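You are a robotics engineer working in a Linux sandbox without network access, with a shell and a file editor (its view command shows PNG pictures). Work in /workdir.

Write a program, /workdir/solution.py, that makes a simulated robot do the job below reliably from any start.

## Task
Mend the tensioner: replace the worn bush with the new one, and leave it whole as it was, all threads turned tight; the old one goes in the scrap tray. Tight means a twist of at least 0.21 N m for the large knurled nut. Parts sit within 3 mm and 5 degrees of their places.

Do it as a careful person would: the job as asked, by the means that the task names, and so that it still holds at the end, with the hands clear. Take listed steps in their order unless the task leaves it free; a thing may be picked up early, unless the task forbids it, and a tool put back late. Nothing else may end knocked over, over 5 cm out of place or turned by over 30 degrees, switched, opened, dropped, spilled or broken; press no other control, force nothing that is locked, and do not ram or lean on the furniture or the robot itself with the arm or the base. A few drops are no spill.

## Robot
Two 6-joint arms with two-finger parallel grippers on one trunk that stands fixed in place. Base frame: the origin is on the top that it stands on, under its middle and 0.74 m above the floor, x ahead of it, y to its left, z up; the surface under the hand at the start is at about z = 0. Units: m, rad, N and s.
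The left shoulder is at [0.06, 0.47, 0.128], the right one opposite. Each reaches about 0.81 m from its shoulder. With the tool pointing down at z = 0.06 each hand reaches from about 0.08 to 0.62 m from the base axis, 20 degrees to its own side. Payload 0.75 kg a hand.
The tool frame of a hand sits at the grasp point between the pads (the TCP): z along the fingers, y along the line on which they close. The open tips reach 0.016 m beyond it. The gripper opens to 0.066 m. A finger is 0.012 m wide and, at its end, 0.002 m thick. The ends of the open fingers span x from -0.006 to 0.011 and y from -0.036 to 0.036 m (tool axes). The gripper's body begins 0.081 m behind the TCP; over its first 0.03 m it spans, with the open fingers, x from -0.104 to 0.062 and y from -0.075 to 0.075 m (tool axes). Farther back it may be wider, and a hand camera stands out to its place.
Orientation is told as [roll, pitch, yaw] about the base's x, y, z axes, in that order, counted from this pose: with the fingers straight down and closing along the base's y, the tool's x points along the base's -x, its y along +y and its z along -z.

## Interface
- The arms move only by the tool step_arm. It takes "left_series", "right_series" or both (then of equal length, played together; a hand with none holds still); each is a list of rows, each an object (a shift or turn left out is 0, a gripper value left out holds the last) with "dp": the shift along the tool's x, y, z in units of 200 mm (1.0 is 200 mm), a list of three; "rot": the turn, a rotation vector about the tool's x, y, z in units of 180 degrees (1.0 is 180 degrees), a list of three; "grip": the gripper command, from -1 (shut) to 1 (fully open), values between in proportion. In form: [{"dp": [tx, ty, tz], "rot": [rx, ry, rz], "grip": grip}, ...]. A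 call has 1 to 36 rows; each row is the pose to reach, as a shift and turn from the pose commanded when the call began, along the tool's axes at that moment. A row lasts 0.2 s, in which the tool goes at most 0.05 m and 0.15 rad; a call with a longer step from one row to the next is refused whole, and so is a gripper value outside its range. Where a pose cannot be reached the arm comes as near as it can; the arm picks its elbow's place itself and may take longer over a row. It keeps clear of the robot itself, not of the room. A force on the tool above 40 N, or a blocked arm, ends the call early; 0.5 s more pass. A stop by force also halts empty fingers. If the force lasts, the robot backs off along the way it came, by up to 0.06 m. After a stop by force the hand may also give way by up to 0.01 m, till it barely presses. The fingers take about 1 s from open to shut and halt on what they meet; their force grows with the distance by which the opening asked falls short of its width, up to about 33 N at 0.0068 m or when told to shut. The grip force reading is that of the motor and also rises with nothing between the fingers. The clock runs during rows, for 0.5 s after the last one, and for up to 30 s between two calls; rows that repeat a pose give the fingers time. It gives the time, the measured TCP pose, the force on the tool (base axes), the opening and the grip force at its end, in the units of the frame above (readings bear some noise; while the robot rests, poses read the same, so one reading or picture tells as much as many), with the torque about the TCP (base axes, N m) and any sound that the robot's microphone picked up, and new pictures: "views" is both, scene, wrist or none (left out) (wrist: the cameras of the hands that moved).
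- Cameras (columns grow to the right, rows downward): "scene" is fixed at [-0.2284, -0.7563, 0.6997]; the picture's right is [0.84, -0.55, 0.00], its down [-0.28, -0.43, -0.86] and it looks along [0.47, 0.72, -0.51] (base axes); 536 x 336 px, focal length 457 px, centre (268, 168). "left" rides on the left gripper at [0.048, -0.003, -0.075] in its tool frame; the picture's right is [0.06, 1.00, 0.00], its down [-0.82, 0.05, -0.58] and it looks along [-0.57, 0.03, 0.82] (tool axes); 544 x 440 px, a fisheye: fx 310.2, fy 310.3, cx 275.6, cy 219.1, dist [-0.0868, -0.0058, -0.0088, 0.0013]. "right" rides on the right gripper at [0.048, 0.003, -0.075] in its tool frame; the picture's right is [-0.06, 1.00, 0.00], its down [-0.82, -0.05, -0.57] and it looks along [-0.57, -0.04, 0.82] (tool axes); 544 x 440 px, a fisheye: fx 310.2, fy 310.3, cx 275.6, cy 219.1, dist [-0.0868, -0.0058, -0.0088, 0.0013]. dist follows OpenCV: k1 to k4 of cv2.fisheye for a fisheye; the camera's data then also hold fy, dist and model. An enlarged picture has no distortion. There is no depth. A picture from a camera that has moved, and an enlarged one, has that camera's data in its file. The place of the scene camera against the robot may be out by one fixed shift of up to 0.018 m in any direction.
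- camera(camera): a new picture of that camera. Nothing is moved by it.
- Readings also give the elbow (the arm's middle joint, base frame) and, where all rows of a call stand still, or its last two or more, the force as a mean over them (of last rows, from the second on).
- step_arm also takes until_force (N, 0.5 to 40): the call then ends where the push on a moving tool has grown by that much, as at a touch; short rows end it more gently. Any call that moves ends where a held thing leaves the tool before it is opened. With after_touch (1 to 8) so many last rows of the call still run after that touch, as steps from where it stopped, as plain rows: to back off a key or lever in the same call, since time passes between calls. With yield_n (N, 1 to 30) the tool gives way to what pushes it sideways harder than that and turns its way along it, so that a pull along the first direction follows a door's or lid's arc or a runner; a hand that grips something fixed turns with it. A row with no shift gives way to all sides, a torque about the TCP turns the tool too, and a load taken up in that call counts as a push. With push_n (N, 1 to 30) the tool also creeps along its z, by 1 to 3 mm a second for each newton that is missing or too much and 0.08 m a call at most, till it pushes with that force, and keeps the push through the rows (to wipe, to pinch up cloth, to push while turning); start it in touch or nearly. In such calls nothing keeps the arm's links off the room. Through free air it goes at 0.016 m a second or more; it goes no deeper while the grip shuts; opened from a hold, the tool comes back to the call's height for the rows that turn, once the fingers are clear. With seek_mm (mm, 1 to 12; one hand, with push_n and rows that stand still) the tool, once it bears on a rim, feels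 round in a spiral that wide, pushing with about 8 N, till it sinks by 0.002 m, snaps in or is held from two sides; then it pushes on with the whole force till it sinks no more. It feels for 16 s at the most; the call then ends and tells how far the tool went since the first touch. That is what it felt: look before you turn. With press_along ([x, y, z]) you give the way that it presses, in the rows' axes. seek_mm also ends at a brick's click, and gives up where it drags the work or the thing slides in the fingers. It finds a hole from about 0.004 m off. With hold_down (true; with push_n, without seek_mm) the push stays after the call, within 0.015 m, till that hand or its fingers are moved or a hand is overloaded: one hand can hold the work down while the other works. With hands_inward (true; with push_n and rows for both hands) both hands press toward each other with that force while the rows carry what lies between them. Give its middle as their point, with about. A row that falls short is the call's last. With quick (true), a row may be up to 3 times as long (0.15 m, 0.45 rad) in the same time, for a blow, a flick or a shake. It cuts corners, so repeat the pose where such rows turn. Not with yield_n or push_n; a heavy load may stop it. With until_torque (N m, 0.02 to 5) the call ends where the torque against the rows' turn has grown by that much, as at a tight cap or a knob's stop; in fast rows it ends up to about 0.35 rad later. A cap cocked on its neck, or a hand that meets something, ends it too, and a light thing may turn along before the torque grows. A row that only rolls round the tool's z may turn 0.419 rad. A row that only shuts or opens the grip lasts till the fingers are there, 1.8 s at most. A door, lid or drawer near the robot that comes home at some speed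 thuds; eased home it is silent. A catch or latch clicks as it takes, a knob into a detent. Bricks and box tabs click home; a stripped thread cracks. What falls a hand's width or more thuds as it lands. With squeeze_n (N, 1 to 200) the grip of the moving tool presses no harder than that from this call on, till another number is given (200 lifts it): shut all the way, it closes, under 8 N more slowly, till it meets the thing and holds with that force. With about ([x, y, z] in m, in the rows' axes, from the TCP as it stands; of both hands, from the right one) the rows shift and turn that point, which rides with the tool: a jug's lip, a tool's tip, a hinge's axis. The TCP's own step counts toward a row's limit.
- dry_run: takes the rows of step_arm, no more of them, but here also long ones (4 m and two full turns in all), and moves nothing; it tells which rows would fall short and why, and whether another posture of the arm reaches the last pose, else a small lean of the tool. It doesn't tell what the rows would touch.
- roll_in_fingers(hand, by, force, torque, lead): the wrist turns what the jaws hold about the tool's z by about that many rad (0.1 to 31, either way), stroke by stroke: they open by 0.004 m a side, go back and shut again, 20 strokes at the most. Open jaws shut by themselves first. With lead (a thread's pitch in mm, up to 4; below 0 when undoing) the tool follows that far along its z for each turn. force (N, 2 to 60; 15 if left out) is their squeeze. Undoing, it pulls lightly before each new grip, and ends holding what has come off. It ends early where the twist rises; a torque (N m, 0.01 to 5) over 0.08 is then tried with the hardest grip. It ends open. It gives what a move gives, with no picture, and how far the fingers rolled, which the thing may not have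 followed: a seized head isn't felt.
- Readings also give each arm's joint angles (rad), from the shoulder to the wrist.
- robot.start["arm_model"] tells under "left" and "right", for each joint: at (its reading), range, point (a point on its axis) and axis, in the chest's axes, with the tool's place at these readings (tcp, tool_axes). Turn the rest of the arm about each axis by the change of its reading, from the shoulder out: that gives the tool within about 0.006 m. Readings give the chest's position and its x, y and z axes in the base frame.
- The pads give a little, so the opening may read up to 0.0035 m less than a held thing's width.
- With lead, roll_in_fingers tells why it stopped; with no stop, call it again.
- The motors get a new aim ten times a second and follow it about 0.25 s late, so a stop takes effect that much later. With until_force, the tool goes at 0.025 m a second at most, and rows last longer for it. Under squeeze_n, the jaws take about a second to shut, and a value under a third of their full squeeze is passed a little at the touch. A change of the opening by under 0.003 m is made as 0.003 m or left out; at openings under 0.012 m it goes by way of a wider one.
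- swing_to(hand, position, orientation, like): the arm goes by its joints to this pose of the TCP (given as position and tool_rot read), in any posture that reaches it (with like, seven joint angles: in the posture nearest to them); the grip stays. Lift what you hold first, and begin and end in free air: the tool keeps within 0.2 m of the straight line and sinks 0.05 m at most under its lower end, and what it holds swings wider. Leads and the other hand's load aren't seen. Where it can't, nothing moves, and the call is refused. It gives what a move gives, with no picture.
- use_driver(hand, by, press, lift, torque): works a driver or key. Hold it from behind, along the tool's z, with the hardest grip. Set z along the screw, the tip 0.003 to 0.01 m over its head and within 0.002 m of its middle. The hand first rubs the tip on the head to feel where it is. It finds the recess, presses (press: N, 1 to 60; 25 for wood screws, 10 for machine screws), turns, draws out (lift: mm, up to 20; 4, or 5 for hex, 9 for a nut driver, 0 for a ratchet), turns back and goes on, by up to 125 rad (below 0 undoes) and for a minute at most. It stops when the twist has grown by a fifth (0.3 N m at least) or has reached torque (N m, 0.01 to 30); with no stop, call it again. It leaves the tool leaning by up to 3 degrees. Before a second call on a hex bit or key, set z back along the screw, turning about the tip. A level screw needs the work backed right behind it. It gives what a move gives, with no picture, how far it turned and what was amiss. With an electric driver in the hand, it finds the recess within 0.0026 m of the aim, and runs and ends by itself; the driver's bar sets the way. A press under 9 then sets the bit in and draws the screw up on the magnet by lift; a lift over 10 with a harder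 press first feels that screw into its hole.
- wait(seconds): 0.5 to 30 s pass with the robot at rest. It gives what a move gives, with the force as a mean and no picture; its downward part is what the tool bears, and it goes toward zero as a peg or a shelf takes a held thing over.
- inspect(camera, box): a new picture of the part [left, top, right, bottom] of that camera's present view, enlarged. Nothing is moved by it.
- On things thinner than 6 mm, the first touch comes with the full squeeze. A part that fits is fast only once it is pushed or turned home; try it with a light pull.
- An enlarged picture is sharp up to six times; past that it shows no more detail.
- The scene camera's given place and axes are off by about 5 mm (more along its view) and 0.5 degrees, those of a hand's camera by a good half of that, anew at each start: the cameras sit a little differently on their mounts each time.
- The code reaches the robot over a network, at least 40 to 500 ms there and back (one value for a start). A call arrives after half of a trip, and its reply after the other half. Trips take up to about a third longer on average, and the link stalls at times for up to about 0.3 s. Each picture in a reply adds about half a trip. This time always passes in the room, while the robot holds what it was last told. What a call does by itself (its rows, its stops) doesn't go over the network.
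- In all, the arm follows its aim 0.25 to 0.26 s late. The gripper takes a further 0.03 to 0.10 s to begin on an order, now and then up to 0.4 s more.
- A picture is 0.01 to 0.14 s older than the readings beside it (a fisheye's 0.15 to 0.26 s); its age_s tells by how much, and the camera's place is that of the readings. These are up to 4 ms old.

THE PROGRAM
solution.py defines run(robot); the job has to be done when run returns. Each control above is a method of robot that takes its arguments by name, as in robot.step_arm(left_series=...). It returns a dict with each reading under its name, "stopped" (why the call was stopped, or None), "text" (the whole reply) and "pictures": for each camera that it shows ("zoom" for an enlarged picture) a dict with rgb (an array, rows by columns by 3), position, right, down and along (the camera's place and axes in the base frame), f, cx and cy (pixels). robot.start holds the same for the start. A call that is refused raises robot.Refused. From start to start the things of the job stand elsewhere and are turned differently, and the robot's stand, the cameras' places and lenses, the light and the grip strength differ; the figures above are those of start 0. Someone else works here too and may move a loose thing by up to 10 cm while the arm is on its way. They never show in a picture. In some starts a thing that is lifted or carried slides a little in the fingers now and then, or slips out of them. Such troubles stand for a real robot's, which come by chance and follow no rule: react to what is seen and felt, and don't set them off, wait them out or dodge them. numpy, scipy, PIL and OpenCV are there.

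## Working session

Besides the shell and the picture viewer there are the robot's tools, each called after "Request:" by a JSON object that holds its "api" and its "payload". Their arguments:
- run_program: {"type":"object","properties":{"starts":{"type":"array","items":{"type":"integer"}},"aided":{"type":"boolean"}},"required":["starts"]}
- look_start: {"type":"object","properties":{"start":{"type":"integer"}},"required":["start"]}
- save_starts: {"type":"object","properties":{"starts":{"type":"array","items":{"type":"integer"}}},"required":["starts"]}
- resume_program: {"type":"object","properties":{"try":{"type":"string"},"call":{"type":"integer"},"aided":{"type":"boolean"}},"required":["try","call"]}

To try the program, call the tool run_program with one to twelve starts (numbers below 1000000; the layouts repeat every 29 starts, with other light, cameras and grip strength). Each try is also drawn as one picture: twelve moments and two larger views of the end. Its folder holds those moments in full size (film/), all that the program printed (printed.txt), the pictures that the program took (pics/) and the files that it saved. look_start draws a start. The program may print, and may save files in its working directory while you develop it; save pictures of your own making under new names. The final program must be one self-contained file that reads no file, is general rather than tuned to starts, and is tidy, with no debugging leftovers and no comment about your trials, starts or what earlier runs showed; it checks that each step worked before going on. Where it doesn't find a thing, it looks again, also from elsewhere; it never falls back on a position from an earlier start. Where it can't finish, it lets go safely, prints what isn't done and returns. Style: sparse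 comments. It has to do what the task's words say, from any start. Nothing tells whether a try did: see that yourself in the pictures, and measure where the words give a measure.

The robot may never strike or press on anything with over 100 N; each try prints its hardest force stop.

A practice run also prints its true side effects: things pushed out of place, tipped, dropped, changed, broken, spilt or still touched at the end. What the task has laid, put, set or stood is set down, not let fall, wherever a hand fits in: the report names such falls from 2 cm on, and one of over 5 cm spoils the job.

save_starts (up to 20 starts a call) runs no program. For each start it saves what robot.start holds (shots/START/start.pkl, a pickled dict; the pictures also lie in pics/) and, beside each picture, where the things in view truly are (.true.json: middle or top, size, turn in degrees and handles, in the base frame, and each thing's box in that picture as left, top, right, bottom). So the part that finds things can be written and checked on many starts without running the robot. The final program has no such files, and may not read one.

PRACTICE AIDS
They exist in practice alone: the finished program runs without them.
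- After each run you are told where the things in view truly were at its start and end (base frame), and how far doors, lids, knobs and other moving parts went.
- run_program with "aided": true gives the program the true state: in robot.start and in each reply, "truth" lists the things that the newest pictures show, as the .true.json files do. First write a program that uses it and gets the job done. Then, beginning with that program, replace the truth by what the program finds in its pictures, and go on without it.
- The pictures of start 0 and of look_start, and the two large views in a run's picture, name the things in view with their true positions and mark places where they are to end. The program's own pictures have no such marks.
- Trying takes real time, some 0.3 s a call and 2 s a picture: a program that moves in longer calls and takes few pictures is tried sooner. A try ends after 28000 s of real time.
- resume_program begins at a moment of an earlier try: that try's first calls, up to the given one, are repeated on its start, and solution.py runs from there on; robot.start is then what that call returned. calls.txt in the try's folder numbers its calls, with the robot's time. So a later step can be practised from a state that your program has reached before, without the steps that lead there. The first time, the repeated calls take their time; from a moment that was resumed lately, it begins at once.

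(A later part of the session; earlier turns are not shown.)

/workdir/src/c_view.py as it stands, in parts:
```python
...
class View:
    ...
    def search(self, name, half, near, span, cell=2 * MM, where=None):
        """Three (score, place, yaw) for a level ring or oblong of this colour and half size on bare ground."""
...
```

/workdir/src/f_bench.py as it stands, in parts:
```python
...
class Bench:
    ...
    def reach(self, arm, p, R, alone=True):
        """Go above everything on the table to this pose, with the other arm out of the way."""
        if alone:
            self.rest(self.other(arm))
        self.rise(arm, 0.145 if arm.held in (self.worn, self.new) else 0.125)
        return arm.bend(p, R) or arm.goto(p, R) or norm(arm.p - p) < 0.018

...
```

```bash
cd /workdir; cat src/g_job.py
```

```text
# ---------------------------------------------------------------- the job

PITCH, STUD_TOP, THREAD_TOP, JOURNAL_TOP, PULLEY_TOP = np.array([1.5, 87, 78, 60, 50]) * MM
TIGHT, FRICTION, FIRM = 0.21, 0.09, 0.37
TIP = np.array([3.3, 0, 16]) * MM
HOLD_TILT = np.radians(72)
HOLD_WAY = [(0.1, 0.055), (0.06, 0.035), (0.03, 0.03), (0.018, 0), (0, 0)]


class Job(Bench):
    """The left hand does the work on the spindle; the right one holds the pulley and serves the tray."""

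    holder = stray = None

    def look_round(self):
        for arm in self.arms:
            facing = arm.facing(arm.p)
            arm.goto(arm.shoulder + flat(facing) * 0.33 + UP * 0.32, tool(facing))
        self.survey()
        self.note_clutter()

    def approach(self, R, heights):
        """Come down over the spindle through these heights of the TCP, measuring at each."""
        arm = self.left
        self.travel(arm, self.site + UP * heights[0], R, alone=not self.holder)
        arm.grip(0.046)
        seen = self.sight_tensioner(arm)
        for z in heights[1:]:
            expect(seen and arm.goto(self.site + UP * z, R), 'lost the way to the tensioner')
            seen = self.sight_tensioner(arm)

    def grip_on_spindle(self, part, R):
        arm = self.left
        for dz in (0, 1.5 * MM, -1.5 * MM):
            foot = self.site + UP * part.level
            p = part.grasp(foot, R) + UP * dz
            if arm.goto(p, R, tries=3, step=0.015) and abs(arm.p - p).max() < 3 * MM and self.close_on(arm, part, foot):
                return
            arm.grip(0.046)
            arm.goto(self.site + UP * 0.11, R, step=0.015)
            self.sight_tensioner(arm)
        self.stray = part
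        raise Failed('no grip on the ' + part.name)

    def foot_height(self):
        arm = self.left
        return (arm.p + arm.R @ arm.held.foot - self.site)[2]

    def slide_to(self, height, most, step=4 * MM):
        """Slide the held part along the spindle till its foot is at this height."""
        return self.left.drive(self.left.p[2] + height - self.foot_height(), most, step)

    def lift_off(self):
        arm, part = self.left, self.left.held
        expect(self.slide_to(STUD_TOP + 7 * MM, 14, 6 * MM), 'the %s sticks on the spindle' % part.name)
        self.stack.remove(part)
        arm.relax()
        arm.goto(arm.p + UP * 0.012)
        self.sight_held(arm)

    def put_aside(self):
        arm = self.left
        self.park(arm, self.site + unit(arm.shoulder - self.site) * 0.13, [(arm, UPRIGHT_REACH)])

    def sweep(self):
        """The lowest and highest heading between which the left hand can turn on the nut, clear of the mast."""
        headings = self.left.facing(self.site) + np.linspace(-2.7, 2.7, 55)
        gaps = np.array([clearance(self.site + UP * 0.088, tool(h), 0.046, MAST) for h in headings])
        free = gaps >= min(0.014, np.convolve(gaps, np.ones(9), 'valid').max() / 9 - 0.002)
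        runs = np.split(headings, np.flatnonzero(np.diff(free)) + 1)[0 if free[0] else 1::2]
        return max(runs, key=len)[[0, -1]]

    def take_off_nut(self):
        arm, nut, (low, high) = self.left, self.nut, self.sweep()
        if nut not in self.stack:
            return
        self.approach(tool(low), (0.15, 0.112))
        for _ in range(int(14 * 2 * np.pi / (high - low))):
            self.grip_on_spindle(nut, tool(low))
            arm.roll(low - high)
            nut.level = min(nut.level + PITCH * (high - low) / (2 * np.pi), THREAD_TOP)
            if nut.level > THREAD_TOP - 1.2 * MM and self.slide_to(self.foot_height() + 9 * MM, 6):
                self.lift_off()
                return self.put_aside()
            self.let_go(arm)
            arm.roll(high - low)
        raise Failed('the nut does not come off')

    def take_off_collar(self):
        arm, collar = self.left, self.collar
        if collar in self.stack:
            R = self.stance(arm, collar, self.site + UP * collar.seat)
            self.approach(R, (0.14, 0.1))
            self.grip_on_spindle(collar, R)
            self.lift_off()
            self.put_aside()

    def holding(self, heading, back=0.0, up=0.0):
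        """The right hand's pose on the pulley's rim, or so far back and up from it."""
        R = tool(heading, HOLD_TILT)
        return self.site + UP * (0.0425 + up) + flat(heading) * (0.003 - back) - R @ TIP, R

    def lane(self, but=None):
        """The heading in which the right hand can best lie beside the pulley, and the gap it then keeps."""
        balls, facing = self.obstacles(but, spindle=False), self.right.facing(self.site)
        gaps = {swing: min(clearance(*self.holding(facing + swing, *at), OPEN, balls) for at in HOLD_WAY)
                for swing in np.linspace(-1.05, 1.05, 43)}
        swing = max(gaps, key=lambda s: min(gaps[s], 0.02) - 0.01 * abs(s))
        return facing + swing, gaps[swing]

    def hold_pulley(self):
        arm = self.right
        facing = arm.facing(self.site)
        for _ in range(3):
            self.travel(arm, self.site - flat(facing) * 0.16 + UP * 0.22, tool(facing))
            arm.grip(OPEN)
            view = arm.look()
            self.sight_tensioner(arm, view, 0.42)
            self.sight_tray(view, self.tray[0], 0.13, 0.6)
            self.seek(arm, view, self.new, self.new.place, 0.13)
            heading, gap = self.lane()
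            blocker = max(self.on_table(), key=lambda part: self.lane(part)[1])
            if gap > 0.015 or self.lane(blocker)[1] < gap + 0.004:
                break
            self.fetch(blocker, self.left)
            self.put_aside()
        expect(gap > -0.005, 'no room beside the pulley')
        self.travel(arm, *self.holding(facing, 0.1, 0.11))
        self.holder = heading, arm.lean, arm.shift
        arm.goto(*self.holding(heading, 0.1, 0.09))
        misses = 0
        for back, up in HOLD_WAY:
            expect(misses < 2 and arm.goto(*self.holding(heading, back, up), tries=2, step=0.02 if up else 0.01),
                   'lost the way to the pulley')
            if up:
                misses = 0 if self.sight_tensioner(arm, least=0.3) else misses + 1
        arm.grip(0)
        expect(arm.width > 0.053, 'no grip on the pulley')
        arm.press(-15 * UP)

    def leave_pulley(self):
        if not self.holder:
            return
        self.travel(self.left, self.site + unit(self.left.shoulder - self.site) * 0.12 + UP * 0.15, self.left.R, alone=False)
        arm, (heading, lean, shift), self.holder = self.right, self.holder, None
        arm.relax()
        arm.grip(OPEN)
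        for back, up in HOLD_WAY[-2::-1]:
            arm.goto(*self.holding(heading, back, up + 0.004), step=0.015)
        arm.goto(*self.holding(arm.facing(self.site), 0.1, 0.13))
        arm.correct(lean, shift)
        self.rest(arm)

    def beside(self):
        """The left hand's axes over the spindle while the right hand holds the pulley."""
        hand = [(-0.082, 0, -0.125), (-0.06, 0, -0.125), (0, -0.05, -0.09), (0, 0, -0.09), (0, 0.05, -0.09)]
        balls = np.vstack([MAST, np.c_[self.right.p + hand @ self.right.R.T, np.full(len(hand), 0.03)]])
        headings = self.left.facing(self.site) + np.linspace(-2.6, 2.6, 53)
        return tool(max(headings, key=lambda h: min(clearance(self.site + UP * z, tool(h + twist), 0.046, balls)
                                                    for z in (0.067, 0.11) for twist in (-0.25, 0.25))))

    def work_out(self, height, force=6.0):
        """Work the tight bush up to this height, twisting it to and fro."""
        arm, part = self.left, self.left.held
        line, R = arm.p, arm.R
        for i in range(45):
            part.level = self.foot_height()
            if part.level > height - MM:
                arm.stroke(line, R, 0.0)
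                return True
            arm.stroke(line, R, 2 * MM, force, 0.25 * (-1) ** i)
            gain = self.foot_height() - part.level
            force = np.clip(force + (2 if gain < 1.5 * MM else -4 if gain > 5 * MM else 0), 0, 22)
        return False

    def take_out_bush(self):
        arm, worn = self.left, self.worn
        if worn not in self.stack:
            return
        self.hold_pulley()
        R = self.beside()
        self.approach(R, (0.15, 0.11, 0.059 + worn.level))
        self.grip_on_spindle(worn, R)
        expect(self.work_out(PULLEY_TOP + 4 * MM), 'the worn bush does not come out')
        self.lift_off()
        self.leave_pulley()
        self.hand_over(arm, self.right)

    def scrap_bush(self):
        arm, part = self.right, self.worn
        for _ in range(3):
            middle, yaw = self.tray
            if (abs((part.place - middle) @ turn(UP * yaw))[:2] < np.array(TRAY) - 0.012).all():
                return self.rest(arm)
            self.fetch(part, arm, middle)
            for _ in range(2):
                spot = np.r_[self.tray[0][:2], self.site[2] + 4 * MM]
                R = tool(arm.facing(spot), part.tilt)
                self.travel(arm, *part.carried(spot + UP * CLEAR, R))
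                expect(self.sight_tray(arm.look(), spot, 0.14, 0.45), 'lost sight of the tray')
            self.sight_held(arm)
            self.set_down(arm, np.r_[self.tray[0][:2], spot[2]], R)
            self.rise(arm, 0.145)
            self.sight_tray(arm.look(), spot, 0.14, 0.45)
            self.locate(arm, part) or self.find(part)
        raise Failed('the worn bush does not stay in the tray')

    def put_on(self, part, entry, rest, R):
        """Fetch the part, lower it over the spindle's edge at the height entry, and leave it at the height rest."""
        arm = self.left
        if part not in self.stack:
            self.fetch(part, arm)
        elif part.level > entry - 4.5 * MM:
            self.approach(R, (0.15, 0.125))
            self.grip_on_spindle(part, R)
            self.lift_off()
        else:
            return
        self.travel(arm, *part.carried(self.site + UP * (CLEAR + 0.005), R))
        self.sight_held(arm)
        expect(self.sight_tensioner(arm), 'lost sight of the tensioner')
        arm.goto(*part.carried(self.site + UP * (STUD_TOP + 7 * MM), R), tries=2)
        if entry < STUD_TOP:
            self.sight_tensioner(arm)
            arm.goto(*part.carried(self.site + UP * (entry + 7 * MM), R), tries=2, step=0.01)
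        for dx, dy in ((0, 0), (0, 0), (1.2, 0), (-1.2, 0), (0, 1.2), (0, -1.2), (2.4, 0), (-2.4, 0)):
            self.sight_held(arm)
            self.sight_tensioner(arm)
            foot = self.site + UP * (entry + 3 * MM) + R @ [dx * MM, dy * MM, 0]
            expect(arm.goto(*part.carried(foot, R), tries=4, step=0.01), 'no way down for the ' + part.name)
            if self.slide_to(entry - 7 * MM, 4, 3 * MM) or self.foot_height() < entry - 4.5 * MM:
                break
            self.slide_to(entry + 4 * MM, 8)
        else:
            raise Failed('the %s does not go on' % part.name)
        self.slide_to(rest - 5 * MM, 6)
        part.level = rest
        self.stack.append(part)
        self.let_go(arm)

    def over_spindle(self):
        return self.stance(self.left, self.new, self.site + UP * self.new.seat)

    def tips(self):
        return (self.left.p + self.left.R @ TIP - self.site)[2]

    def feel(self, width, height, R):
        """Set the finger tips, this far apart, on what lies at this height or lower; the height they get to."""
        arm = self.left
        arm.goto(self.site + UP * (max(height, self.tips()) + 5 * MM) - R @ TIP, R, step=0.01)
        arm.grip(width)
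        arm.goto(self.site + UP * (height + 5 * MM) - R @ TIP, R, tries=3, step=0.01)
        arm.drive(arm.p[2] - 0.085, 2, 3 * MM)
        return self.tips()

    def gauge(self, part, R):
        """Measure the top part's level by touch, against the pulley's face."""
        top = self.feel(0.022, part.level + part.height, R)
        part.level = top - self.feel(0.044, PULLEY_TOP, R) + PULLEY_TOP - part.height
        self.left.goto(self.site + UP * 0.125, R, step=0.015)

    def fit_bush(self):
        arm, new, R = self.left, self.new, self.over_spindle()
        self.put_on(new, JOURNAL_TOP, PULLEY_TOP - 2 * MM, R)
        for most in (18, 22, 24):
            self.approach(R, (0.125,))
            self.feel(0.022, new.level + new.height, R)
            line, force = arm.p, 6
            for i in range(40):
                before = self.tips()
                if arm.stroke(line, R, -2 * MM, -force, 0.15 * (-1) ** i):
                    break
                force += 2 * (before - self.tips() < 0.5 * MM)
                if force > most:
                    break
            arm.relax()
            new.level = self.tips() - new.height
            self.gauge(new, R)
            if new.level < new.seat + 1.5 * MM:
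                new.level = new.seat
                return
        raise Failed('the new bush does not go home')

    def fit_collar(self):
        collar, R = self.collar, self.over_spindle()
        self.put_on(collar, STUD_TOP, collar.seat, R)
        self.gauge(collar, R)
        expect(abs(collar.level - collar.seat) < 3 * MM, 'the collar does not sit on the bush')
        collar.level = collar.seat

    def tighten(self):
        """Turn the snug nut on in small steps; returns the twist that it bore."""
        twists = [0.0]
        while len(twists) < 9 and sorted(twists)[-2:][0] < FIRM:
            self.left.roll(0.04, 0.02)
            twists.append(self.left.torque[2])
        return sorted(twists)[-2]

    def screw_down(self):
        """Run the nut down fast, bring it up snug slowly, and tighten it with a fresh grip."""
        arm, nut, (low, high) = self.left, self.nut, self.sweep()
        self.approach(tool(high), (0.125, 0.112))
        snug, turns = False, 0.0
        while turns < 12:
            self.grip_on_spindle(nut, tool(high))
            arm.stroke(arm.p, tool(high), -MM)
            free, before = (nut.level - nut.seat - 0.3 * MM) / PITCH * 2 * np.pi, arm.q[5]
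            if snug and self.tighten() > TIGHT + FRICTION:
                return self.let_go(arm)
            angle, step = (free, 0.4) if free > 0.5 else (3.4, 0.1)
            snug = not snug and arm.roll(min(angle, high - low), step, until_torque=0.15)
            angle = abs(arm.q[5] - before)
            self.let_go(arm)
            arm.roll(-angle)
            turns += max(angle, 0.5) / (2 * np.pi)
            nut.level = max(nut.level - PITCH * angle / (2 * np.pi), nut.seat)
        raise Failed('the nut does not come tight')

    def fit_nut(self):
        nut, R = self.nut, tool(self.sweep()[1])
        self.put_on(nut, STUD_TOP, THREAD_TOP, R)
        self.screw_down()
        self.gauge(nut, R)
        if nut.level > nut.seat + 2.5 * MM:
            self.take_off_nut()
            raise Failed('the nut jams before it is down')

    def trace(self, part):
        """Find out where a part went that left the fingers: onto the spindle or onto the table."""
        if part.place is None or norm((part.place - self.site)[:2]) < 0.025:
            R, part.place = self.over_spindle(), None
            self.approach(R, (0.15, 0.125))
            self.stack = [other for other in self.stack if other is not part]
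            part.level = STUD_TOP
            self.gauge(part, R)
            if part.level > part.seat - 4.5 * MM:
                return self.stack.append(part)
            part.place = self.site
        self.stack = [other for other in self.stack if other is not part]
        self.find(part)

    def clear_hands(self):
        """After a mishap, set down what is held and take the hands off the work."""
        arm = self.right if self.right.held else self.left
        part = arm.held
        if part:
            foot = arm.p + arm.R @ part.foot - self.site
            if arm.slipped() or norm(foot[:2]) < 0.012 and foot[2] < STUD_TOP - 3 * MM:
                self.stray, part.place, part.level = part, self.site + foot * [1, 1, 0], foot[2]
                self.let_go(arm)
        self.leave_pulley()
        if arm.held:
            self.park(arm, arm.p, [(arm, UPRIGHT_REACH)])

    def see_through(self, step):
        """Do this step, starting it afresh after each mishap. Returns the last mishap if it cannot be done."""
        mishap = None
        for _ in range(5):
            try:
                self.clear_hands()
                if self.stray:
                    self.trace(self.stray)
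                    self.stray = None
                step()
                return None
            except Failed as failure:
                mishap = failure
        return mishap

    def withdraw(self):
        with suppress(Failed):
            self.clear_hands()
        for arm in self.arms:
            with suppress(Failed):
                if arm.held:
                    arm.drive(0.0, 2, 6 * MM)
                    self.let_go(arm)
                self.rest(arm)


def run(robot):
    job = Job(robot)
    steps = [job.look_round, job.take_off_nut, job.take_off_collar, job.take_out_bush, job.scrap_bush,
             job.fit_bush, job.fit_collar, job.fit_nut]
    undone = []
    while steps:
        step = steps.pop(0)
        mishap = job.see_through(step)
        if mishap:
            print('Could not %s: %s.' % (step.__name__.replace('_', ' '), mishap))
            undone.append(step)
            if step != job.scrap_bush:
                break
            job.stray = None
    job.withdraw()
    undone = [step.__name__.replace('_', ' ') for step in undone + steps]
    print('Not done: %s.' % ', '.join(undone) if undone else 'The bush is replaced and the nut is tight.')
```

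```bash
cd /workdir; cat mk.sh L.sh devrun.py exp_full.py exp_drop.py off.py ed.py dev.py; ls runs | tail -30
```

```text
#!/bin/bash
cat src/*.py devrun.py ${1:-exp1.py} > solution.py
#!/bin/bash
# L.sh run from-pattern nlines
sed -n "/$2/,\$p" runs/$1/dbg.txt | grep -v -E '^   [PT] |^    s' | sed 's/(left hand)//; s/(right hand)//; s/; the commanded pose is now the measured one//' | cut -c1-${4:-135} | head -${3:-30}
import pickle,time
np.set_printoptions(precision=2,suppress=True,linewidth=200)
def dbg(*a): print(*a,file=open('dbg.txt','a'))
class Rec:
    def __init__(s,robot,base=None):
        s.r=robot; s.start=dict(base or {},**robot.start); s.Refused=robot.Refused
        if base: s.start['pictures']=base['pictures']
        s.log=[('start',{},s.start)]; s.last=dict(s.start); s.n=0; s.states={}; s.job=None; s.views=[]; s.base=base or s.start
    def __getattr__(s,n):
        if n.startswith('__'): raise AttributeError(n)
        def f(**k):
            r=getattr(s.r,n)(**k); s.log.append((n,k,{a:b for a,b in r.items() if a!='pictures'})); s.last.update(r); s.n+=1
            if n in('camera','inspect'): s.pic=list(r['pictures'].values())[0]
            if r.get('stopped'): dbg('STOP',s.n,r['stopped'])
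            return r
        return f
    def save(s):
        dbg('SAVE',s.n)
        pickle.dump(s.log,open('log.pkl','wb')); pickle.dump(s.views,open('views.pkl','wb')); pickle.dump(s.states,open('states.pkl','wb')); pickle.dump(s.base,open('base.pkl','wb'))
_look=Arm.look
def look(A,*a,**k):
    v=_look(A,*a,**k); rb=A.robot
    rb.views.append(dict(n=rb.n,side=A.side,pic=rb.pic,lean=A.lean,R=A.R,p=A.p,q=A.q,camera=A.camera,width=A.width,truth=rb.last.get('truth'),held=getattr(A.held,'name',None),t=rb.last.get('time_s')))
    return v
Arm.look=look
def tr(rb,*names): return [(t['name'][-6:],t['centre'],t['yaw'],t['tilt']) for t in rb.last.get('truth',[]) if 'centre' in t and any(n in t['name'] for n in names)]
def st(A):
    r=A.robot.last
    return '%s #%d t%.0f p%s w%.1f F%s T%s'%(A.side[0],A.robot.n,r['time_s'],np.round(A.p*1e3,1),A.width*1e3,np.array(r[A.side+'_wrist_force']),A.torque)
def trace(cls,name,after):
    f=getattr(cls,name)
    def g(s,*a,**k):
        r=f(s,*a,**k); after(s,r,*a,**k); return r
    setattr(cls,name,g)
def deg(R): return np.degrees(turn_of(R))
_ft,_fp=fit_tensioner,fit_part
def fit_tensioner(v,n,R0,p0):
    R,p,s=_ft(v,n,R0,p0); dbg('   T v%d'%(len(RB.views)-1),len(n.pieces)-7,'%.2f'%s,'d',(p+R[:,2]*.06-p0-UP*.06)*1e3,deg(R@R0.T)); RB.views[-1].setdefault('fits',[]).append((n.__dict__,R,p,s,v.p,v.R)); return R,p,s
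def fit_part(v,sh,R0,p0,sp):
    R,p,s=_fp(v,sh,R0,p0,sp); dbg('   P v%d %.2f'%(len(RB.views)-1,s),'d',R0.T@(p-p0)*1e3,deg(R0.T@R)); RB.views[-1].setdefault('fits',[]).append((sh.__dict__,R,p,s,v.p,v.R)); return R,p,s
trace(Arm,'goto',lambda A,r,p,*a,**k: (r and norm(A.p-p)<2e-3) or dbg(' goto',r,(A.p-p)*1e3,st(A)))
trace(Arm,'stroke',lambda A,r,line,R,step,force=0,twist=0: dbg('    s%.0f f%.0f'%(step*1e3,force),(A.p-line)*1e3,'foot%.1f'%((A.p+A.R@A.held.foot-RB.job.site)[2]*1e3) if A.held else '',np.array(A.robot.last[A.side+'_wrist_force']),A.torque[2]))
trace(Arm,'roll',lambda A,r,a,*b,**k: dbg(' roll%.2f'%a,r,st(A),'lag%.0f'%((A.aim-A.q)[5]*1e3)))
trace(Bench,'close_on',lambda J,r,A,part,*a: dbg(' close',part.name,r,st(A)))
trace(Bench,'sight_held',lambda J,r,A: dbg('  held',A.held.foot*1e3,deg(A.held.axes@np.diag([-1.,1,-1])),tr(A.robot,A.held.name)))
trace(Bench,'set_down',lambda J,r,A,spot,R: dbg(' set',spot,st(A)))
trace(Bench,'survey',lambda J,r: dbg(' survey',J.site*1e3,J.right.shift*1e3,[deg(A.lean) for A in J.arms],J.new.place,J.tray[0],'%.0f'%np.degrees(J.tray[1])))
trace(Bench,'sight',lambda J,r,A,P,g: dbg('  sight v%d'%(len(RB.views)-1),P.name,r,g*1e3,(P.place-g)*1e3 if r else '','slant %.0f yaw %.0f'%(np.degrees(P.slant),np.degrees(P.yaw)) if P.fell else '','%.2f'%max(f[3] for f in RB.views[-1]['fits'])))
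trace(Bench,'find',lambda J,r,P: dbg('## found',P.name,P.place*1e3,np.degrees(P.slant)))
trace(Bench,'pick',lambda J,r,A,P,*a,**k: r or dbg('## no pick',P.name))
trace(Job,'gauge',lambda J,r,P,R: dbg(' gauge',P.name,'%.1f'%(P.level*1e3)))
trace(Job,'feel',lambda J,r,w,h,R: dbg('  feel %.0f -> %.1f'%(h*1e3,r*1e3)))
trace(Job,'tighten',lambda J,r: dbg('## twist %.2f'%r))
trace(Bench,'sight_tray',lambda J,r,*a: dbg('  tray',r,J.tray and J.tray[0]*1e3))
trace(Job,'sweep',lambda J,r: dbg('  sweep %.1f'%(r[1]-r[0])))
_Fi=Failed.__init__
def _fi(s,m): _Fi(s,m); dbg('## FAILED',RB.n,m); print('#',RB.n,m)
Failed.__init__=_fi
_see=Job.see_through
def see(J,step):
    RB.states[RB.n]=dump(J); dbg('=====',step.__name__,'call',RB.n,'t',RB.last['time_s']); return _see(J,step)
Job.see_through=see
_ch=Job.clear_hands
def ch(J): RB.states[RB.n]=dump(J); _ch(J)
Job.clear_hands=ch
_run,_Job=run,Job
trace(Job,'lane',lambda J,r,but=None: but or dbg(' lane %.0f gap %.0f'%(np.degrees(r[0]-J.right.facing(J.site)),r[1]*1e3)))
trace(Job,'beside',lambda J,r: dbg(' beside %.0f'%np.degrees(wrap(bearing(r[:,1])-np.pi/2-J.holder[0]))))
def dump(J):
    name=lambda x: J.parts.index(x) if x is not None else None
    return pickle.dumps(dict(arms=[{k:v for k,v in A.__dict__.items() if k in('aim','trust','lean','table','shift')}|{'held':name(A.held)} for A in J.arms],
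      parts=[{k:v for k,v in P.__dict__.items() if k in('place','axes','foot','tilt','level','yaw','fell','slant')} for P in J.parts],stack=[name(p) for p in J.stack],
      rest={k:v for k,v in J.__dict__.items() if k in('tray','bare','site','yaw','clutter','holder')},stray=name(J.stray)))
def begin(robot,run=None,n=None):
    global RB
    if not run: RB=Rec(robot); RB.job=_Job(RB); return RB.job
    base=pickle.load(open('/workdir/runs/%s/base.pkl'%run,'rb')); RB=Rec(robot,base); now=RB.start; RB.start=base; J=RB.job=_Job(RB)
    S=pickle.loads(pickle.load(open('/workdir/runs/%s/states.pkl'%run,'rb'))[n])
    for A,d in zip(J.arms,S['arms']): A.__dict__.update(d); A.held=None if d['held'] is None else J.parts[d['held']]; A.read(now)
    for P,d in zip(J.parts,S['parts']): P.__dict__.update(d); P.lay(P.slant)
    J.stack=[J.parts[i] for i in S['stack']]; J.__dict__.update(S['rest']); J.stray=None if S.get('stray') is None else J.parts[S['stray']]
    return J
def steps(J,*names):
    for n in names:
        if J.see_through(getattr(J,n)): break
    RB.states[RB.n]=dump(J); dbg('===== end call',RB.n,'t',RB.last['time_s'])
import traceback
def run(robot):
  global Job
  J=begin(robot); Job=lambda r: J
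  try: _run(RB)
  except Exception as e: dbg(traceback.format_exc()); print(repr(e))
  finally: dbg('===== end',RB.n,RB.last['time_s']); RB.save()

_send=Arm.send; DROPS={}
def send(A,aims):
    P=A.held; J=RB.job
    if P and P not in J.stack and len(aims)>=5 and A.p[2]>0.1 and not DROPS.get(P.name) and norm(A.fk(aims[-1])[0][:2]-A.p[:2])>0.05 and RNG.random()<0.6:
        DROPS[P.name]=1; k=RNG.integers(0,min(len(aims),36)-2); aims=aims[:k+2]
        p0,R0,_=A.fk(A.aim)
        rows=[{'dp':(R0.T@A.lean@(p-p0)/0.2).tolist(),'rot':(turn_of(R0.T@R)/np.pi).tolist()} for p,R,_ in map(A.fk,aims)]
        rows[k]['grip']=0.25; A.held=None; A.play(rows,aims[-1]); A.held=P
        dbg('## DROP',P.name,'at',(A.p+A.R@P.foot-J.site)*1e3); A.grip(0)
    return _send(A,aims)
Arm.send=send
import os; RNG=np.random.default_rng()
import traceback
def run(robot):
  global Job
  J=begin(robot); Job=lambda r: J
  try: _run(RB)
  except Exception as e: dbg(traceback.format_exc()); print(repr(e))
  finally: dbg('===== end',RB.n,RB.last['time_s']); RB.save()
from dev import *
class Fake:
    Refused=Exception
def job(run,n=None):
    f=Fake(); f.start=pickle.load(open(f'runs/{run}/base.pkl','rb')); J=Job(f); St=pickle.load(open(f'runs/{run}/states.pkl','rb'))
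    S=pickle.loads(St[max(St) if n is None else n])
    for A,d in zip(J.arms,S['arms']): A.__dict__.update(d); A.held=None
    for P,d in zip(J.parts,S['parts']): P.__dict__.update(d); P.lay(P.slant)
    J.stack=[J.parts[i] for i in S['stack']]; J.__dict__.update(S['rest']); return J
def sub(f,*pairs):
    s=open(f).read()
    for a,b in pairs:
        assert s.count(a)==1,(f,a,s.count(a))
        s=s.replace(a,b)
    open(f,'w').write(s)
def between(f,a,b,new):
    s=open(f).read(); i=s.index(a); j=s.index(b,i) if b else len(s)
    open(f,'w').write(s[:i]+new+s[j:])
import pickle,glob,sys,time
for _f in sorted(glob.glob('/workdir/src/*.py')): exec(compile(open(_f).read(),_f,'exec'))
from mont import mont
np.set_printoptions(precision=2,suppress=True,linewidth=200)
def bgr(v,gain=1.5): return np.clip(v.rgb[...,::-1]*gain,0,255).astype('u1').copy()
def dots(im,uv,col=(0,255,0),r=10):
    for u in np.reshape(uv,(-1,2)): cv2.circle(im,tuple(np.round(np.clip(u,-1e4,1e4)*16).astype(int)),r,col,-1,cv2.LINE_AA,4)
    return im
def draw(v,shape,R,p,im=None,col=(0,255,0)): return dots(bgr(v) if im is None else im,v.outline(shape,R,p)[2],col)
def view_of(d,lean=None):
    R=d['R'] if lean is None else lean@d['lean'].T@d['R']; lean=d['lean'] if lean is None else lean
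    return View(d['pic'],d['p']+R@d['camera'],lean,hand_cover(R,d['camera'],d['width']))
def views(run):
    V=pickle.load(open(glob.glob(f'/workdir/runs/{run}*/views.pkl')[0],'rb'))
    for d in V: d['T']={t['name']:t for t in (d['truth'] or []) if 'centre' in t}
    return V
def runs(prefix): return sorted(f.split('/')[-1] for f in glob.glob(f'/workdir/runs/{prefix}*'))
def show(ims,cols,scale=1.0,labels=None): mont(ims,cols,'/workdir/pics/a.png',scale,labels)
def overlay(d,size=None,gain=1.6):
    v=view_of(d); im=bgr(v,gain)
    for sh,R,p,s,vp,vR in d.get('fits',[]):
        S=Shape(*NUT); S.__dict__.update(sh); v.p,v.R=vp,vR; draw(v,S,R,p,im)
    return cv2.resize(im,(size,size*im.shape[0]//im.shape[1]),interpolation=cv2.INTER_AREA) if size else im
028_start53
028_start54
028_start57
028_start58
029_start58
030_start58
031_start58
032_start58
033_start58
034_start1001
034_start1002
034_start43
034_start47
034_start54
034_start58
035_start47
036_start47
037_start43
038_start1003
038_start1004
038_start1005
038_start1006
038_start1007
038_start1008
038_start1009
038_start1010
039_start1006
040_start1006
041_start1006
042_start1006
```

```bash
cd /workdir; cat t9.py; cat exp1.py; cat tru.py; ls shots | tr '\n' ' '
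```

```text
from off import *
import re
def postures(bush):
    out=[]
    for s in np.radians([0,25,52,78,105,130,155,180] if bush else [0,25,55,90]):
        n=max(1,round(12*np.sin(s)))
        out+=[(s,2*np.pi*k/n) for k in range(n if bush or s<1.5 else n//2)]
    return out
def loose(v,pieces,colour,mid):
    F=[]
    for s,y in postures(pieces is BUSH):
        sh=Shape(*pieces,slant=s); R=turn(UP*y); c=sh.middles.mean(0); p=np.r_[mid[:2],mid[2]+c[2]]-R@c
        D=v.across(p+R@c,0.012,1.5*MM,[-0.003,0.005,-0.011]); sl=v.slide(sh,R,p,D,1.5*MM); p1=p+D[np.argmax(sl)]
        F.append(v.fit(sh,R,p1,[3,2,1.2,0.7],(R,p,[0.015,0.015,0.008,0.25,0.25,0.25]))+(sh,))
    R,p,sc,sh=max(F,key=lambda f:f[2]); c=sh.middles.mean(0); P=v.outline(sh,R,p)[0]
    col=v.sample(v.project((c+0.8*(P-c))@R.T+p),v.colour(colour)).mean() if len(P) else -1
    return R,p,sc,sh,col,len(P)/len(sh.edges(R.T@(v.p-p))[0])
cases=[('1003',[40,44,48,50,59]),('1004',[24,27,33,42]),('1005',[24,28,33,46]),('1009',[57,59]),('1006',[30,31]),('1007',[422]),('1008',[61])]
ims=[];lab=[]
for s,ids in cases:
    r='038_start'+s; V=views(r); t=open(f'runs/{r}/dbg.txt').read(); T={}
    if s=='1003': ids=ids+[int(re.findall(r'sight v(\d+) nut',t)[-1])]
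    for d in V:
        if d['side'] not in T: T[d['side']]=view_of(d).balance(None)
    for i in ids:
        m=re.search(r'sight v%d (\D+?) (True|False) \[(.*?)\]'%i,t); g=np.array(m[3].split(),float)/1e3
        pieces,col={'worn bush':(BUSH,'brown'),'new bush':(BUSH,'brass'),'nut':(NUT,'grey'),'collar':(COLLAR,'grey')}[m[1]]
        v=view_of(V[i]); v.balance(T[V[i]['side']]); top=g+UP*(0.03 if pieces is BUSH else .011); mid=v.p+(top-v.p)*(g[2]+.016-v.p[2])/(top[2]-v.p[2])
        t0=time.time(); R,p,sc,sh,c,vis=loose(v,pieces,col,np.r_[mid[:2],g[2]]); ax=R@sh.R[:,2]
        print(s,i,m[1][:4],'%.2f col%.2f vis%.2f slant%.0f'%(sc,c,vis,np.degrees(np.arccos(ax[2]))),np.round((p+R@sh.middles.mean(0))*1e3),'%.1fs'%(time.time()-t0))
        im=draw(v,sh,R,p,bgr(v,1.5)); h=im.shape[0]; ims.append(cv2.resize(im,(220,220),interpolation=cv2.INTER_AREA)); lab.append('%s/%d %.2f'%(s,i,sc))
show(ims,7,1.0,lab)
import traceback
def run(robot):
  J=begin(robot,'038_start1006',79)
  try:
    arm,nut,(low,high)=J.left,J.nut,J.sweep()
    for h in (high,high-1.3,high-2.6):
        R=tool(h); J.put_on(nut,STUD_TOP,THREAD_TOP,R); J.gauge(nut,R); print('level %.1f'%(nut.level*1e3))
        J.approach(R,(0.125,0.112)); J.grip_on_spindle(nut,R); J.lift_off(); J.put_aside()
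    RB.states[RB.n]=dump(J); print(RB.n)
  except Exception as e: dbg(traceback.format_exc()); print(repr(e))
  finally: RB.save()
import json,glob
def truths(s):
    T={}
    for f in glob.glob(f'/workdir/shots/{s}/pics/*.true.json'):
        d=json.load(open(f)); d=d if isinstance(d,list) else d['things']
        for t in d:
            if 'centre' in t: T[t['name']]=t
    return T
if __name__=='__main__':
  for s in range(29):
    T=truths(s); print(s,[ (n[:6],T[n]['centre'][:2],T[n]['yaw']) for n in ('jockey pulley','new bush','scrap tray','leaflet') if n in T])
0 1 10 11 12 13 14 15 16 17 18 19 2 20 21 22 23 24 25 26 27 28 3 4 5 6 7 8 9 
```

```bash
cd /workdir; python3 tru.py | sed "s/[()']//g; s/\[//g; s/\]//g" | cut -c1-150; python3 -c "print(1010%29)"; ls runs/038_start1010 runs/038_start1010/film
```

```text
0 jockey, 0.16, 0.09, -90.0, new bu, 0.075, 0.152, -11.0, leafle, 0.462, 0.148, -77.0
1 jockey, 0.26, 0.09, -90.0, new bu, 0.364, 0.068, 170.0, scrap , 0.298, -0.141, -80.0, leafle, 0.569, 0.176, -95.0
2 jockey, 0.26, 0.09, -90.0, new bu, 0.135, -0.063, 81.0, scrap , 0.278, -0.234, -118.0, leafle, 0.516, 0.009, -88.0
3 jockey, 0.11, 0.04, -90.0, new bu, 0.057, -0.079, -170.0, scrap , 0.177, -0.247, -55.0, leafle, 0.432, -0.054, -78.0
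4 jockey, 0.11, 0.04, -90.0, new bu, 0.116, -0.085, 50.0, scrap , 0.052, -0.225, 135.0, leafle, 0.385, -0.073, -107.0
5 jockey, 0.26, 0.09, -90.0, new bu, 0.285, -0.107, -45.0, scrap , 0.173, -0.105, -92.0, leafle, 0.475, -0.005, -92.0
6 jockey, 0.21, 0.04, -90.0, new bu, 0.152, -0.078, -100.0, scrap , 0.352, -0.051, -100.0, leafle, 0.549, 0.035, -89.0
7 jockey, 0.26, 0.09, -90.0, new bu, 0.181, 0.078, -148.0, scrap , 0.33, -0.186, -60.0, leafle, 0.577, 0.202, -76.0
8 jockey, 0.26, 0.09, -90.0, new bu, 0.14, 0.011, 70.0, scrap , 0.274, -0.201, -120.0, leafle, 0.505, 0.047, -93.0
9 jockey, 0.16, 0.09, -90.0, new bu, 0.075, 0.115, -34.0, scrap , 0.26, -0.106, -61.0, leafle, 0.496, 0.04, -96.0
10 jockey, 0.26, 0.04, -90.0, new bu, 0.375, 0.028, 125.0, scrap , 0.246, -0.242, -97.0, leafle, 0.52, 0.094, -91.0
11 jockey, 0.11, -0.01, -90.0, new bu, 0.059, -0.097, 48.0
12 jockey, 0.26, -0.01, -90.0, new bu, 0.343, 0.025, -92.0, scrap , 0.353, -0.314, -106.0, leafle, 0.592, -0.023, -100.0
13 jockey, 0.11, 0.09, -90.0, new bu, 0.19, 0.052, 89.0, leafle, 0.337, 0.061, -89.0
14 jockey, 0.26, 0.09, -90.0, new bu, 0.161, 0.098, 56.0, scrap , 0.233, -0.179, -55.0, leafle, 0.518, 0.124, -78.0
15 jockey, 0.21, 0.09, -90.0, new bu, 0.294, 0.091, -85.0, scrap , 0.299, -0.107, -75.0, leafle, 0.459, 0.218, -99.0
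16 jockey, 0.21, 0.04, -90.0, new bu, 0.129, -0.014, -30.0, scrap , 0.337, -0.186, -86.0, leafle, 0.542, -0.063, -97.0
17 jockey, 0.21, 0.04, -90.0, new bu, 0.193, -0.093, 25.0, scrap , 0.328, -0.223, -102.0, leafle, 0.56, 0.002, -93.0
18 jockey, 0.26, 0.09, -90.0, new bu, 0.171, 0.081, 155.0, scrap , 0.325, -0.154, -92.0, leafle, 0.571, 0.076, -79.0
19 jockey, 0.26, 0.09, -90.0, new bu, 0.341, 0.122, -171.0, scrap , 0.34, -0.149, -121.0, leafle, 0.584, 0.048, -88.0
20 jockey, 0.16, 0.09, -90.0, new bu, 0.275, 0.074, 26.0, leafle, 0.426, 0.08, -86.0
21 jockey, 0.26, 0.04, -90.0, new bu, 0.373, -0.011, 19.0, scrap , 0.223, -0.259, -53.0, leafle, 0.556, -0.049, -104.0
22 jockey, 0.26, 0.09, -90.0, new bu, 0.159, 0.009, 75.0, scrap , 0.28, -0.209, -126.0, leafle, 0.497, 0.194, -78.0
23 jockey, 0.21, 0.04, -90.0, new bu, 0.264, -0.072, -10.0, scrap , 0.074, -0.158, -67.0, leafle, 0.478, -0.073, -99.0
24 jockey, 0.06, 0.09, -90.0, new bu, 0.13, -0.027, -111.0, scrap , 0.115, -0.177, -72.0, leafle, 0.399, 0.038, -89.0
25 jockey, 0.26, 0.09, -90.0, new bu, 0.361, 0.022, -32.0, scrap , 0.18, -0.073, -70.0, leafle, 0.513, -0.047, -91.0
26 jockey, 0.16, 0.09, -90.0, new bu, 0.3, 0.106, -79.0, scrap , 0.279, -0.08, 49.0, leafle, 0.503, 0.048, -87.0
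27 jockey, 0.26, 0.09, -90.0, new bu, 0.218, -0.039, -139.0, scrap , 0.365, -0.216, -112.0, leafle, 0.555, 0.161, -82.0
28 jockey, 0.31, 0.04, -90.0, new bu, 0.179, -0.05, 35.0, scrap , 0.36, -0.124, 85.0, leafle, 0.626, 0.007, -86.0
24
runs/038_start1010:
base.pkl
calls.txt
dbg.txt
film
film.png
log.pkl
pics
printed.txt
solution.py
states.pkl
views.pkl

runs/038_start1010/film:
00_0s.png
01_23s.png
02_46s.png
03_69s.png
04_92s.png
05_115s.png
06_152s.png
07_189s.png
08_234s.png
09_290s.png
10_358s.png
11_426s.png
```

View /workdir/runs/038_start1010/film.png

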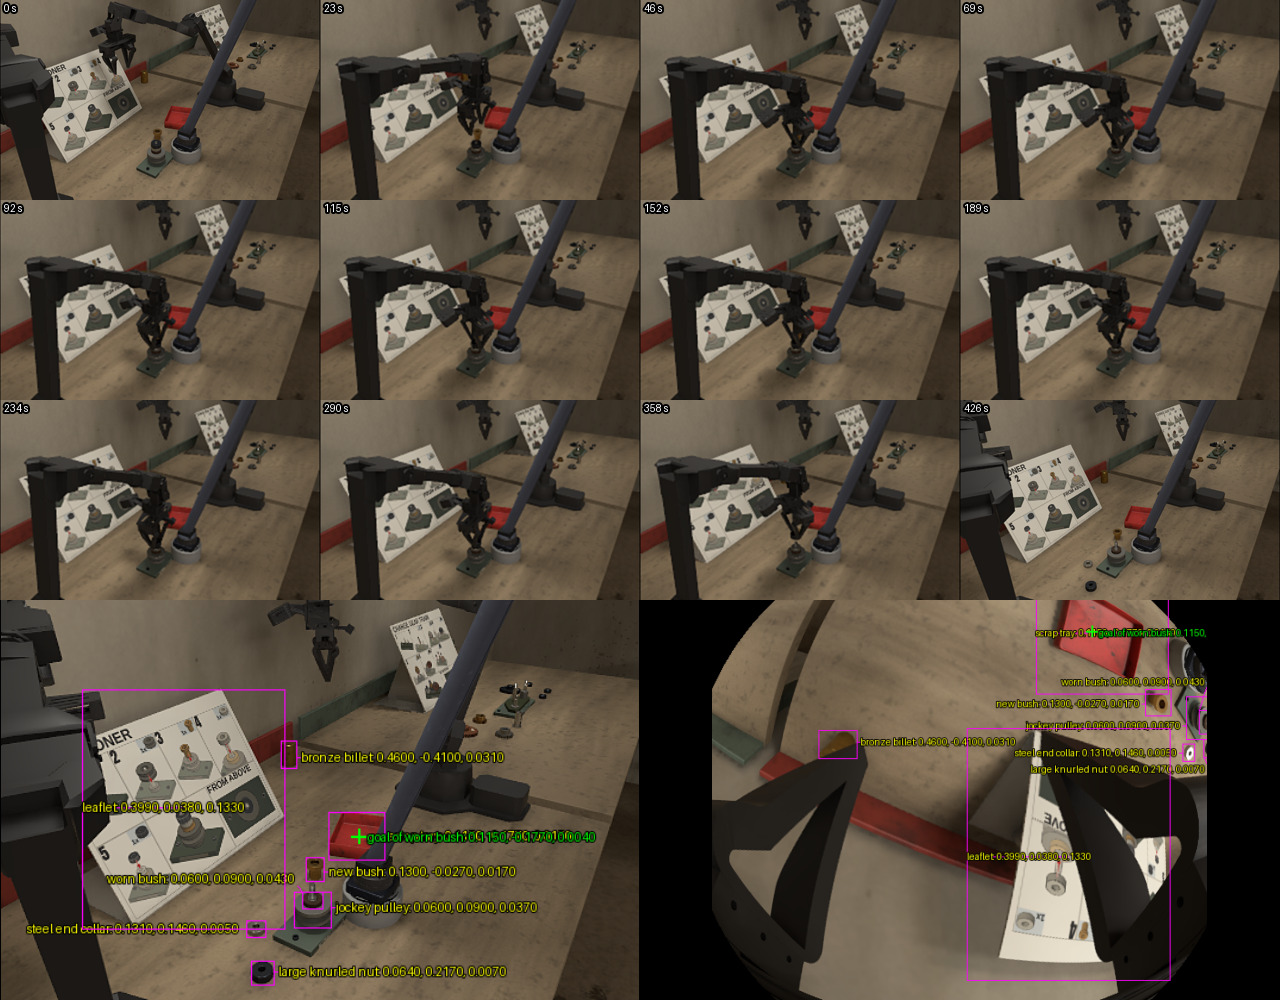

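```bash
cd /workdir; grep -E '^(=====|##| lane| survey)' runs/038_start1010/dbg.txt | cut -c1-150 | head -40
```

```text
===== look_round call 0 t 0.0
 survey [52.04 79.1  -0.66] [  9.82 -15.37  -1.49] [array([2.17, 1.  , 0.  ]), array([-1.57,  0.1 ,  0.  ])] [ 0.12 -0.04  0.  ] [ 0.11 -0.19 -0.  ] -
===== take_off_nut call 9 t 16.3
===== take_off_collar call 325 t 375.0
## DROP collar at [ 54.36  72.   115.36]
## FAILED 347 the collar slipped out of the fingers
## found collar [125.52 137.67   2.3 ] 0.0
===== take_out_bush call 353 t 402.5
 lane 43 gap -7
## FAILED 358 no room beside the pulley
 lane 43 gap -7
## FAILED 362 no room beside the pulley
 lane 43 gap -7
## FAILED 366 no room beside the pulley
 lane 43 gap -7
## FAILED 370 no room beside the pulley
 lane 43 gap -7
## FAILED 374 no room beside the pulley
===== end 375 425.8
```

```bash
cd /workdir; cat > t10.py <<'E'
import pickle,glob,re,collections
C=collections.Counter(); ex={}
for f in glob.glob('runs/038*/log.pkl'):
    L=pickle.load(open(f,'rb'))
    for i,(n,k,r) in enumerate(L[1:],1):
        if n!='step_arm': continue
        for line in r['text'].split('\n'):
            if re.match(r'(left_|right_|time_s|chest)',line): continue
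            key=re.sub(r'-?\d+\.?\d*','N',line)[:230]; C[key]+=1; ex.setdefault(key,(f[5:18],i))
for k,c in C.most_common(25): print(c,ex[k],k)
print(L[0][2]['arm_model']['left']['range'],L[0][2]['arm_model']['right']['range'])
E
python3 t10.py
```

```text
3900 ('038_start1008', 1) left joints allow a turn about the tool's z of: [N, N]
2585 ('038_start1006', 452) stops so far: N, the hardest at N N
1903 ('038_start1008', 2) right joints allow a turn about the tool's z of: [N, N]
242 ('038_start1008', 301) left hand out of reach, approached as far as the arm can: row N (row N: the arm would meet the robot's body; short by N m and N rad)
45 ('038_start1004', 213) right hand out of reach, approached as far as the arm can: row N (row N: the arm would meet the robot's body; short by N m and N rad)
13 ('038_start1008', 144) heard: thud
3 ('038_start1006', 452) stopped in row N (right hand): the force on the tool passed its limit at N N (the readings are from after the stop); the commanded pose is now the measured one
2 ('038_start1006', 957) stopped in row N (left hand): the held thing left the tool; the commanded pose is now the measured one
2 ('038_start1003', 281) left hand out of reach, approached as far as the arm can: row N (row N: joint N at its end (N is at the shoulder); short by N m and N rad)
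1 ('038_start1007', 1088) stopped in row N (left hand): the torque grew by the amount asked; the commanded pose is now the measured one
[[-3.05433, 3.05433], [-1.81514, 1.22173], [0.0, 0.0], [0.03491, 3.10669], [-3.05433, 3.05433], [-1.8326, 2.19911], [-3.05433, 3.05433]] [[-3.05433, 3.05433], [-1.81514, 1.22173], [0.0, 0.0], [0.03491, 3.10669], [-3.05433, 3.05433], [-1.8326, 2.19911], [-3.05433, 3.05433]]
```

```bash
cd /workdir; cat > t10.py <<'E'
import pickle,glob,re,collections
import numpy as np
for f in sorted(glob.glob('runs/03[48]*/log.pkl')):
    L=pickle.load(open(f,'rb')); out=[]
    for i,(n,k,r) in enumerate(L[1:],1):
        if n!='step_arm': continue
        m=re.search(r'(left|right) hand out of reach.*?: (row.*)',r['text'])
        if m: out.append((i,m[1][0],m[2][:110]))
    print(f[5:18],len(out),[k for k in L[1][2] if not k.startswith(('left','right'))] if f.endswith('1001/log.pkl') else '')
    for o in out[:3]: print('    ',o)
E
python3 t10.py
```

```text
034_start1001 0 ['stopped', 'text', 'time_s', 'chest position', 'chest axes']
034_start1002 0 
034_start43/l 0 
034_start47/l 0 
034_start54/l 0 
034_start58/l 0 
038_start1003 37 
     (281, 'l', 'row 1 (row 1: joint 5 at its end (1 is at the shoulder); short by 0.018 m and 0.017 rad)')
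     (282, 'l', 'row 1 (row 1: joint 5 at its end (1 is at the shoulder); short by 0.012 m and 0.052 rad)')
     (289, 'r', "row 17 (row 17: the arm would meet the robot's body; short by 0.019 m and 0.035 rad)")
038_start1004 15 
     (213, 'r', "row 19 (row 19: the arm would meet the robot's body; short by 0.024 m and 0.035 rad)")
     (214, 'r', "row 1 (row 1: the arm would meet the robot's body; short by 0.017 m and 0.017 rad)")
     (215, 'r', "row 1 (row 1: the arm would meet the robot's body; short by 0.018 m and 0.017 rad)")
038_start1005 15 
     (238, 'r', "row 19 (row 19: the arm would meet the robot's body; short by 0.032 m and 0.052 rad)")
     (239, 'r', "row 1 (row 1: the arm would meet the robot's body; short by 0.018 m and 0.017 rad)")
     (240, 'r', "row 1 (row 1: the arm would meet the robot's body; short by 0.019 m and 0.017 rad)")
038_start1006 0 
038_start1007 0 
038_start1008 222 
     (301, 'l', "row 2 (row 2: the arm would meet the robot's body; short by 0.004 m and 0.0 rad)")
     (302, 'l', "row 1 (row 1: the arm would meet the robot's body; short by 0.004 m and 0.017 rad)")
     (304, 'l', "row 1 (row 1: the arm would meet the robot's body; short by 0.01 m and 0.0 rad)")
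038_start1009 0 
038_start1010 0 
```

```bash
cd /workdir; cat > t10.py <<'E'
import pickle,glob,re,collections
import numpy as np
np.set_printoptions(precision=1,suppress=True)
L=pickle.load(open('runs/038_start1004/log.pkl','rb'))
for i in range(212,220):
    n,k,r=L[i]
    if n!='step_arm': continue
    rows=k.get('right_series') or k['left_series']
    m=re.search(r'out of reach.*?: (row.*)',r['text'])
    print(i,len(rows),[np.array(x.get('dp',[0,0,0]))*200 for x in (rows[0],rows[-1])],np.array(r['right_position'])*1e3,m and m[1][:200])
E
python3 t10.py
```

```text
212 10 [array([27.6, 21.1, -9.5]), array([234.1,  81.7,  -1.9])] [ 288.3 -325.8  297.3] None
213 26 [array([-15.9,  16.6,   3. ]), array([188.9, 577.6, 124.6])] [ 35.8  31.5 201.9] row 19 (row 19: the arm would meet the robot's body; short by 0.024 m and 0.035 rad)
214 9 [array([ 3.7, 15.7,  7.1]), array([-17.2, 110.2,  31.5])] [ 35.8  31.6 202. ] row 1 (row 1: the arm would meet the robot's body; short by 0.017 m and 0.017 rad)
215 9 [array([ 3.5, 15.6,  7.2]), array([-18.4, 109.2,  32. ])] [ 35.8  31.8 202.1] row 1 (row 1: the arm would meet the robot's body; short by 0.018 m and 0.017 rad)
216 1 [array([0, 0, 0]), array([0, 0, 0])] [ 35.8  31.9 202.1] None
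217 8 [array([-4.3, 15. ,  4.5]), array([-19.2, 109.3,  32. ])] [ 35.8  32.  202.1] row 1 (row 1: the arm would meet the robot's body; short by 0.017 m and 0.035 rad)
218 9 [array([ 3.7, 15.6,  7.1]), array([-17.3, 109.2,  32. ])] [ 35.6  32.  202.1] row 1 (row 1: the arm would meet the robot's body; short by 0.018 m and 0.017 rad)
219 9 [array([ 3.5, 15.6,  7.2]), array([-18.2, 109.1,  31.9])] [ 35.6  32.1 202.2] row 1 (row 1: the arm would meet the robot's body; short by 0.017 m and 0.017 rad)
```

```bash
cd /workdir; grep -n -B9 -A1 'STOP 452' runs/038_start1006/dbg.txt | cut -c1-150; for r in runs/034* runs/038_start1007 runs/038_start1006; do sed -n '/===== fit_nut/,$p' $r/dbg.txt | grep -E '^    s-' | head -8 | grep -o 'foot[0-9.]*' | tr '\n' ' '; echo; done
```

```text
1516-   P v92 0.24 d [-3.58  8.05 -0.32] [-0.02  0.09 -2.67]
1517-   P v92 0.17 d [-1.06 10.85  0.81] [-0.04  0.07 -1.34]
1518-   P v92 0.16 d [ 2.25 -1.4   3.21] [ 0.02  0.07 -1.84]
1519-   P v92 0.18 d [ 8.24 -1.98  4.65] [-0.01  0.27  2.16]
1520-   P v92 0.17 d [ 7.38 -1.64  3.17] [ 0.01 -1.06  0.73]
1521-   P v92 0.17 d [2.73 6.32 3.81] [-0.03 -0.44 -1.1 ]
1522-   P v92 0.19 d [-1.63  4.81 -1.22] [-0.01  0.05 -1.35]
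1523-   P v92 0.20 d [-2.75  1.02 -2.61] [ 0.    0.42 -0.51]
1524-  sight v92 worn bush True [174.53   6.63   1.99] [ 0.47  0.42 -0.16] slant 78 yaw 19 0.56
1525:STOP 452 stopped in row 2 (right hand): the force on the tool passed its limit at 47 N (the readings are from after the stop); the commanded pose
1526- goto False [ 0.45  5.46 18.91] r #452 t740 p[177.3  13.2  48.7] w54.5 F[0.9 3.  4.7] T[-0.21  0.09 -0.02]
foot87.6 foot84.3 foot82.4 foot81.1 foot80.6 foot79.2 foot79.1 foot79.1 
foot88.6 foot86.8 foot83.2 foot81.9 foot81.9 foot81.8 foot82.2 foot82.0 
foot87.3 foot84.5 foot83.2 foot83.0 foot82.8 foot87.4 foot84.9 foot83.8 
foot87.1 foot84.5 foot81.2 foot80.9 foot79.9 foot79.3 foot79.4 foot79.5 
foot87.8 foot84.9 foot81.6 foot80.2 foot77.9 foot77.9 foot77.9 foot78.0 
foot87.9 foot87.0 foot82.6 foot82.0 foot81.8 foot82.0 foot82.0 foot81.9 
foot86.3 foot84.1 foot82.0 foot80.5 foot80.5 foot80.2 foot80.6 foot80.4 
foot85.9 foot82.9 foot80.5 foot77.7 foot74.5 foot73.2 foot78.1 foot76.7 
```

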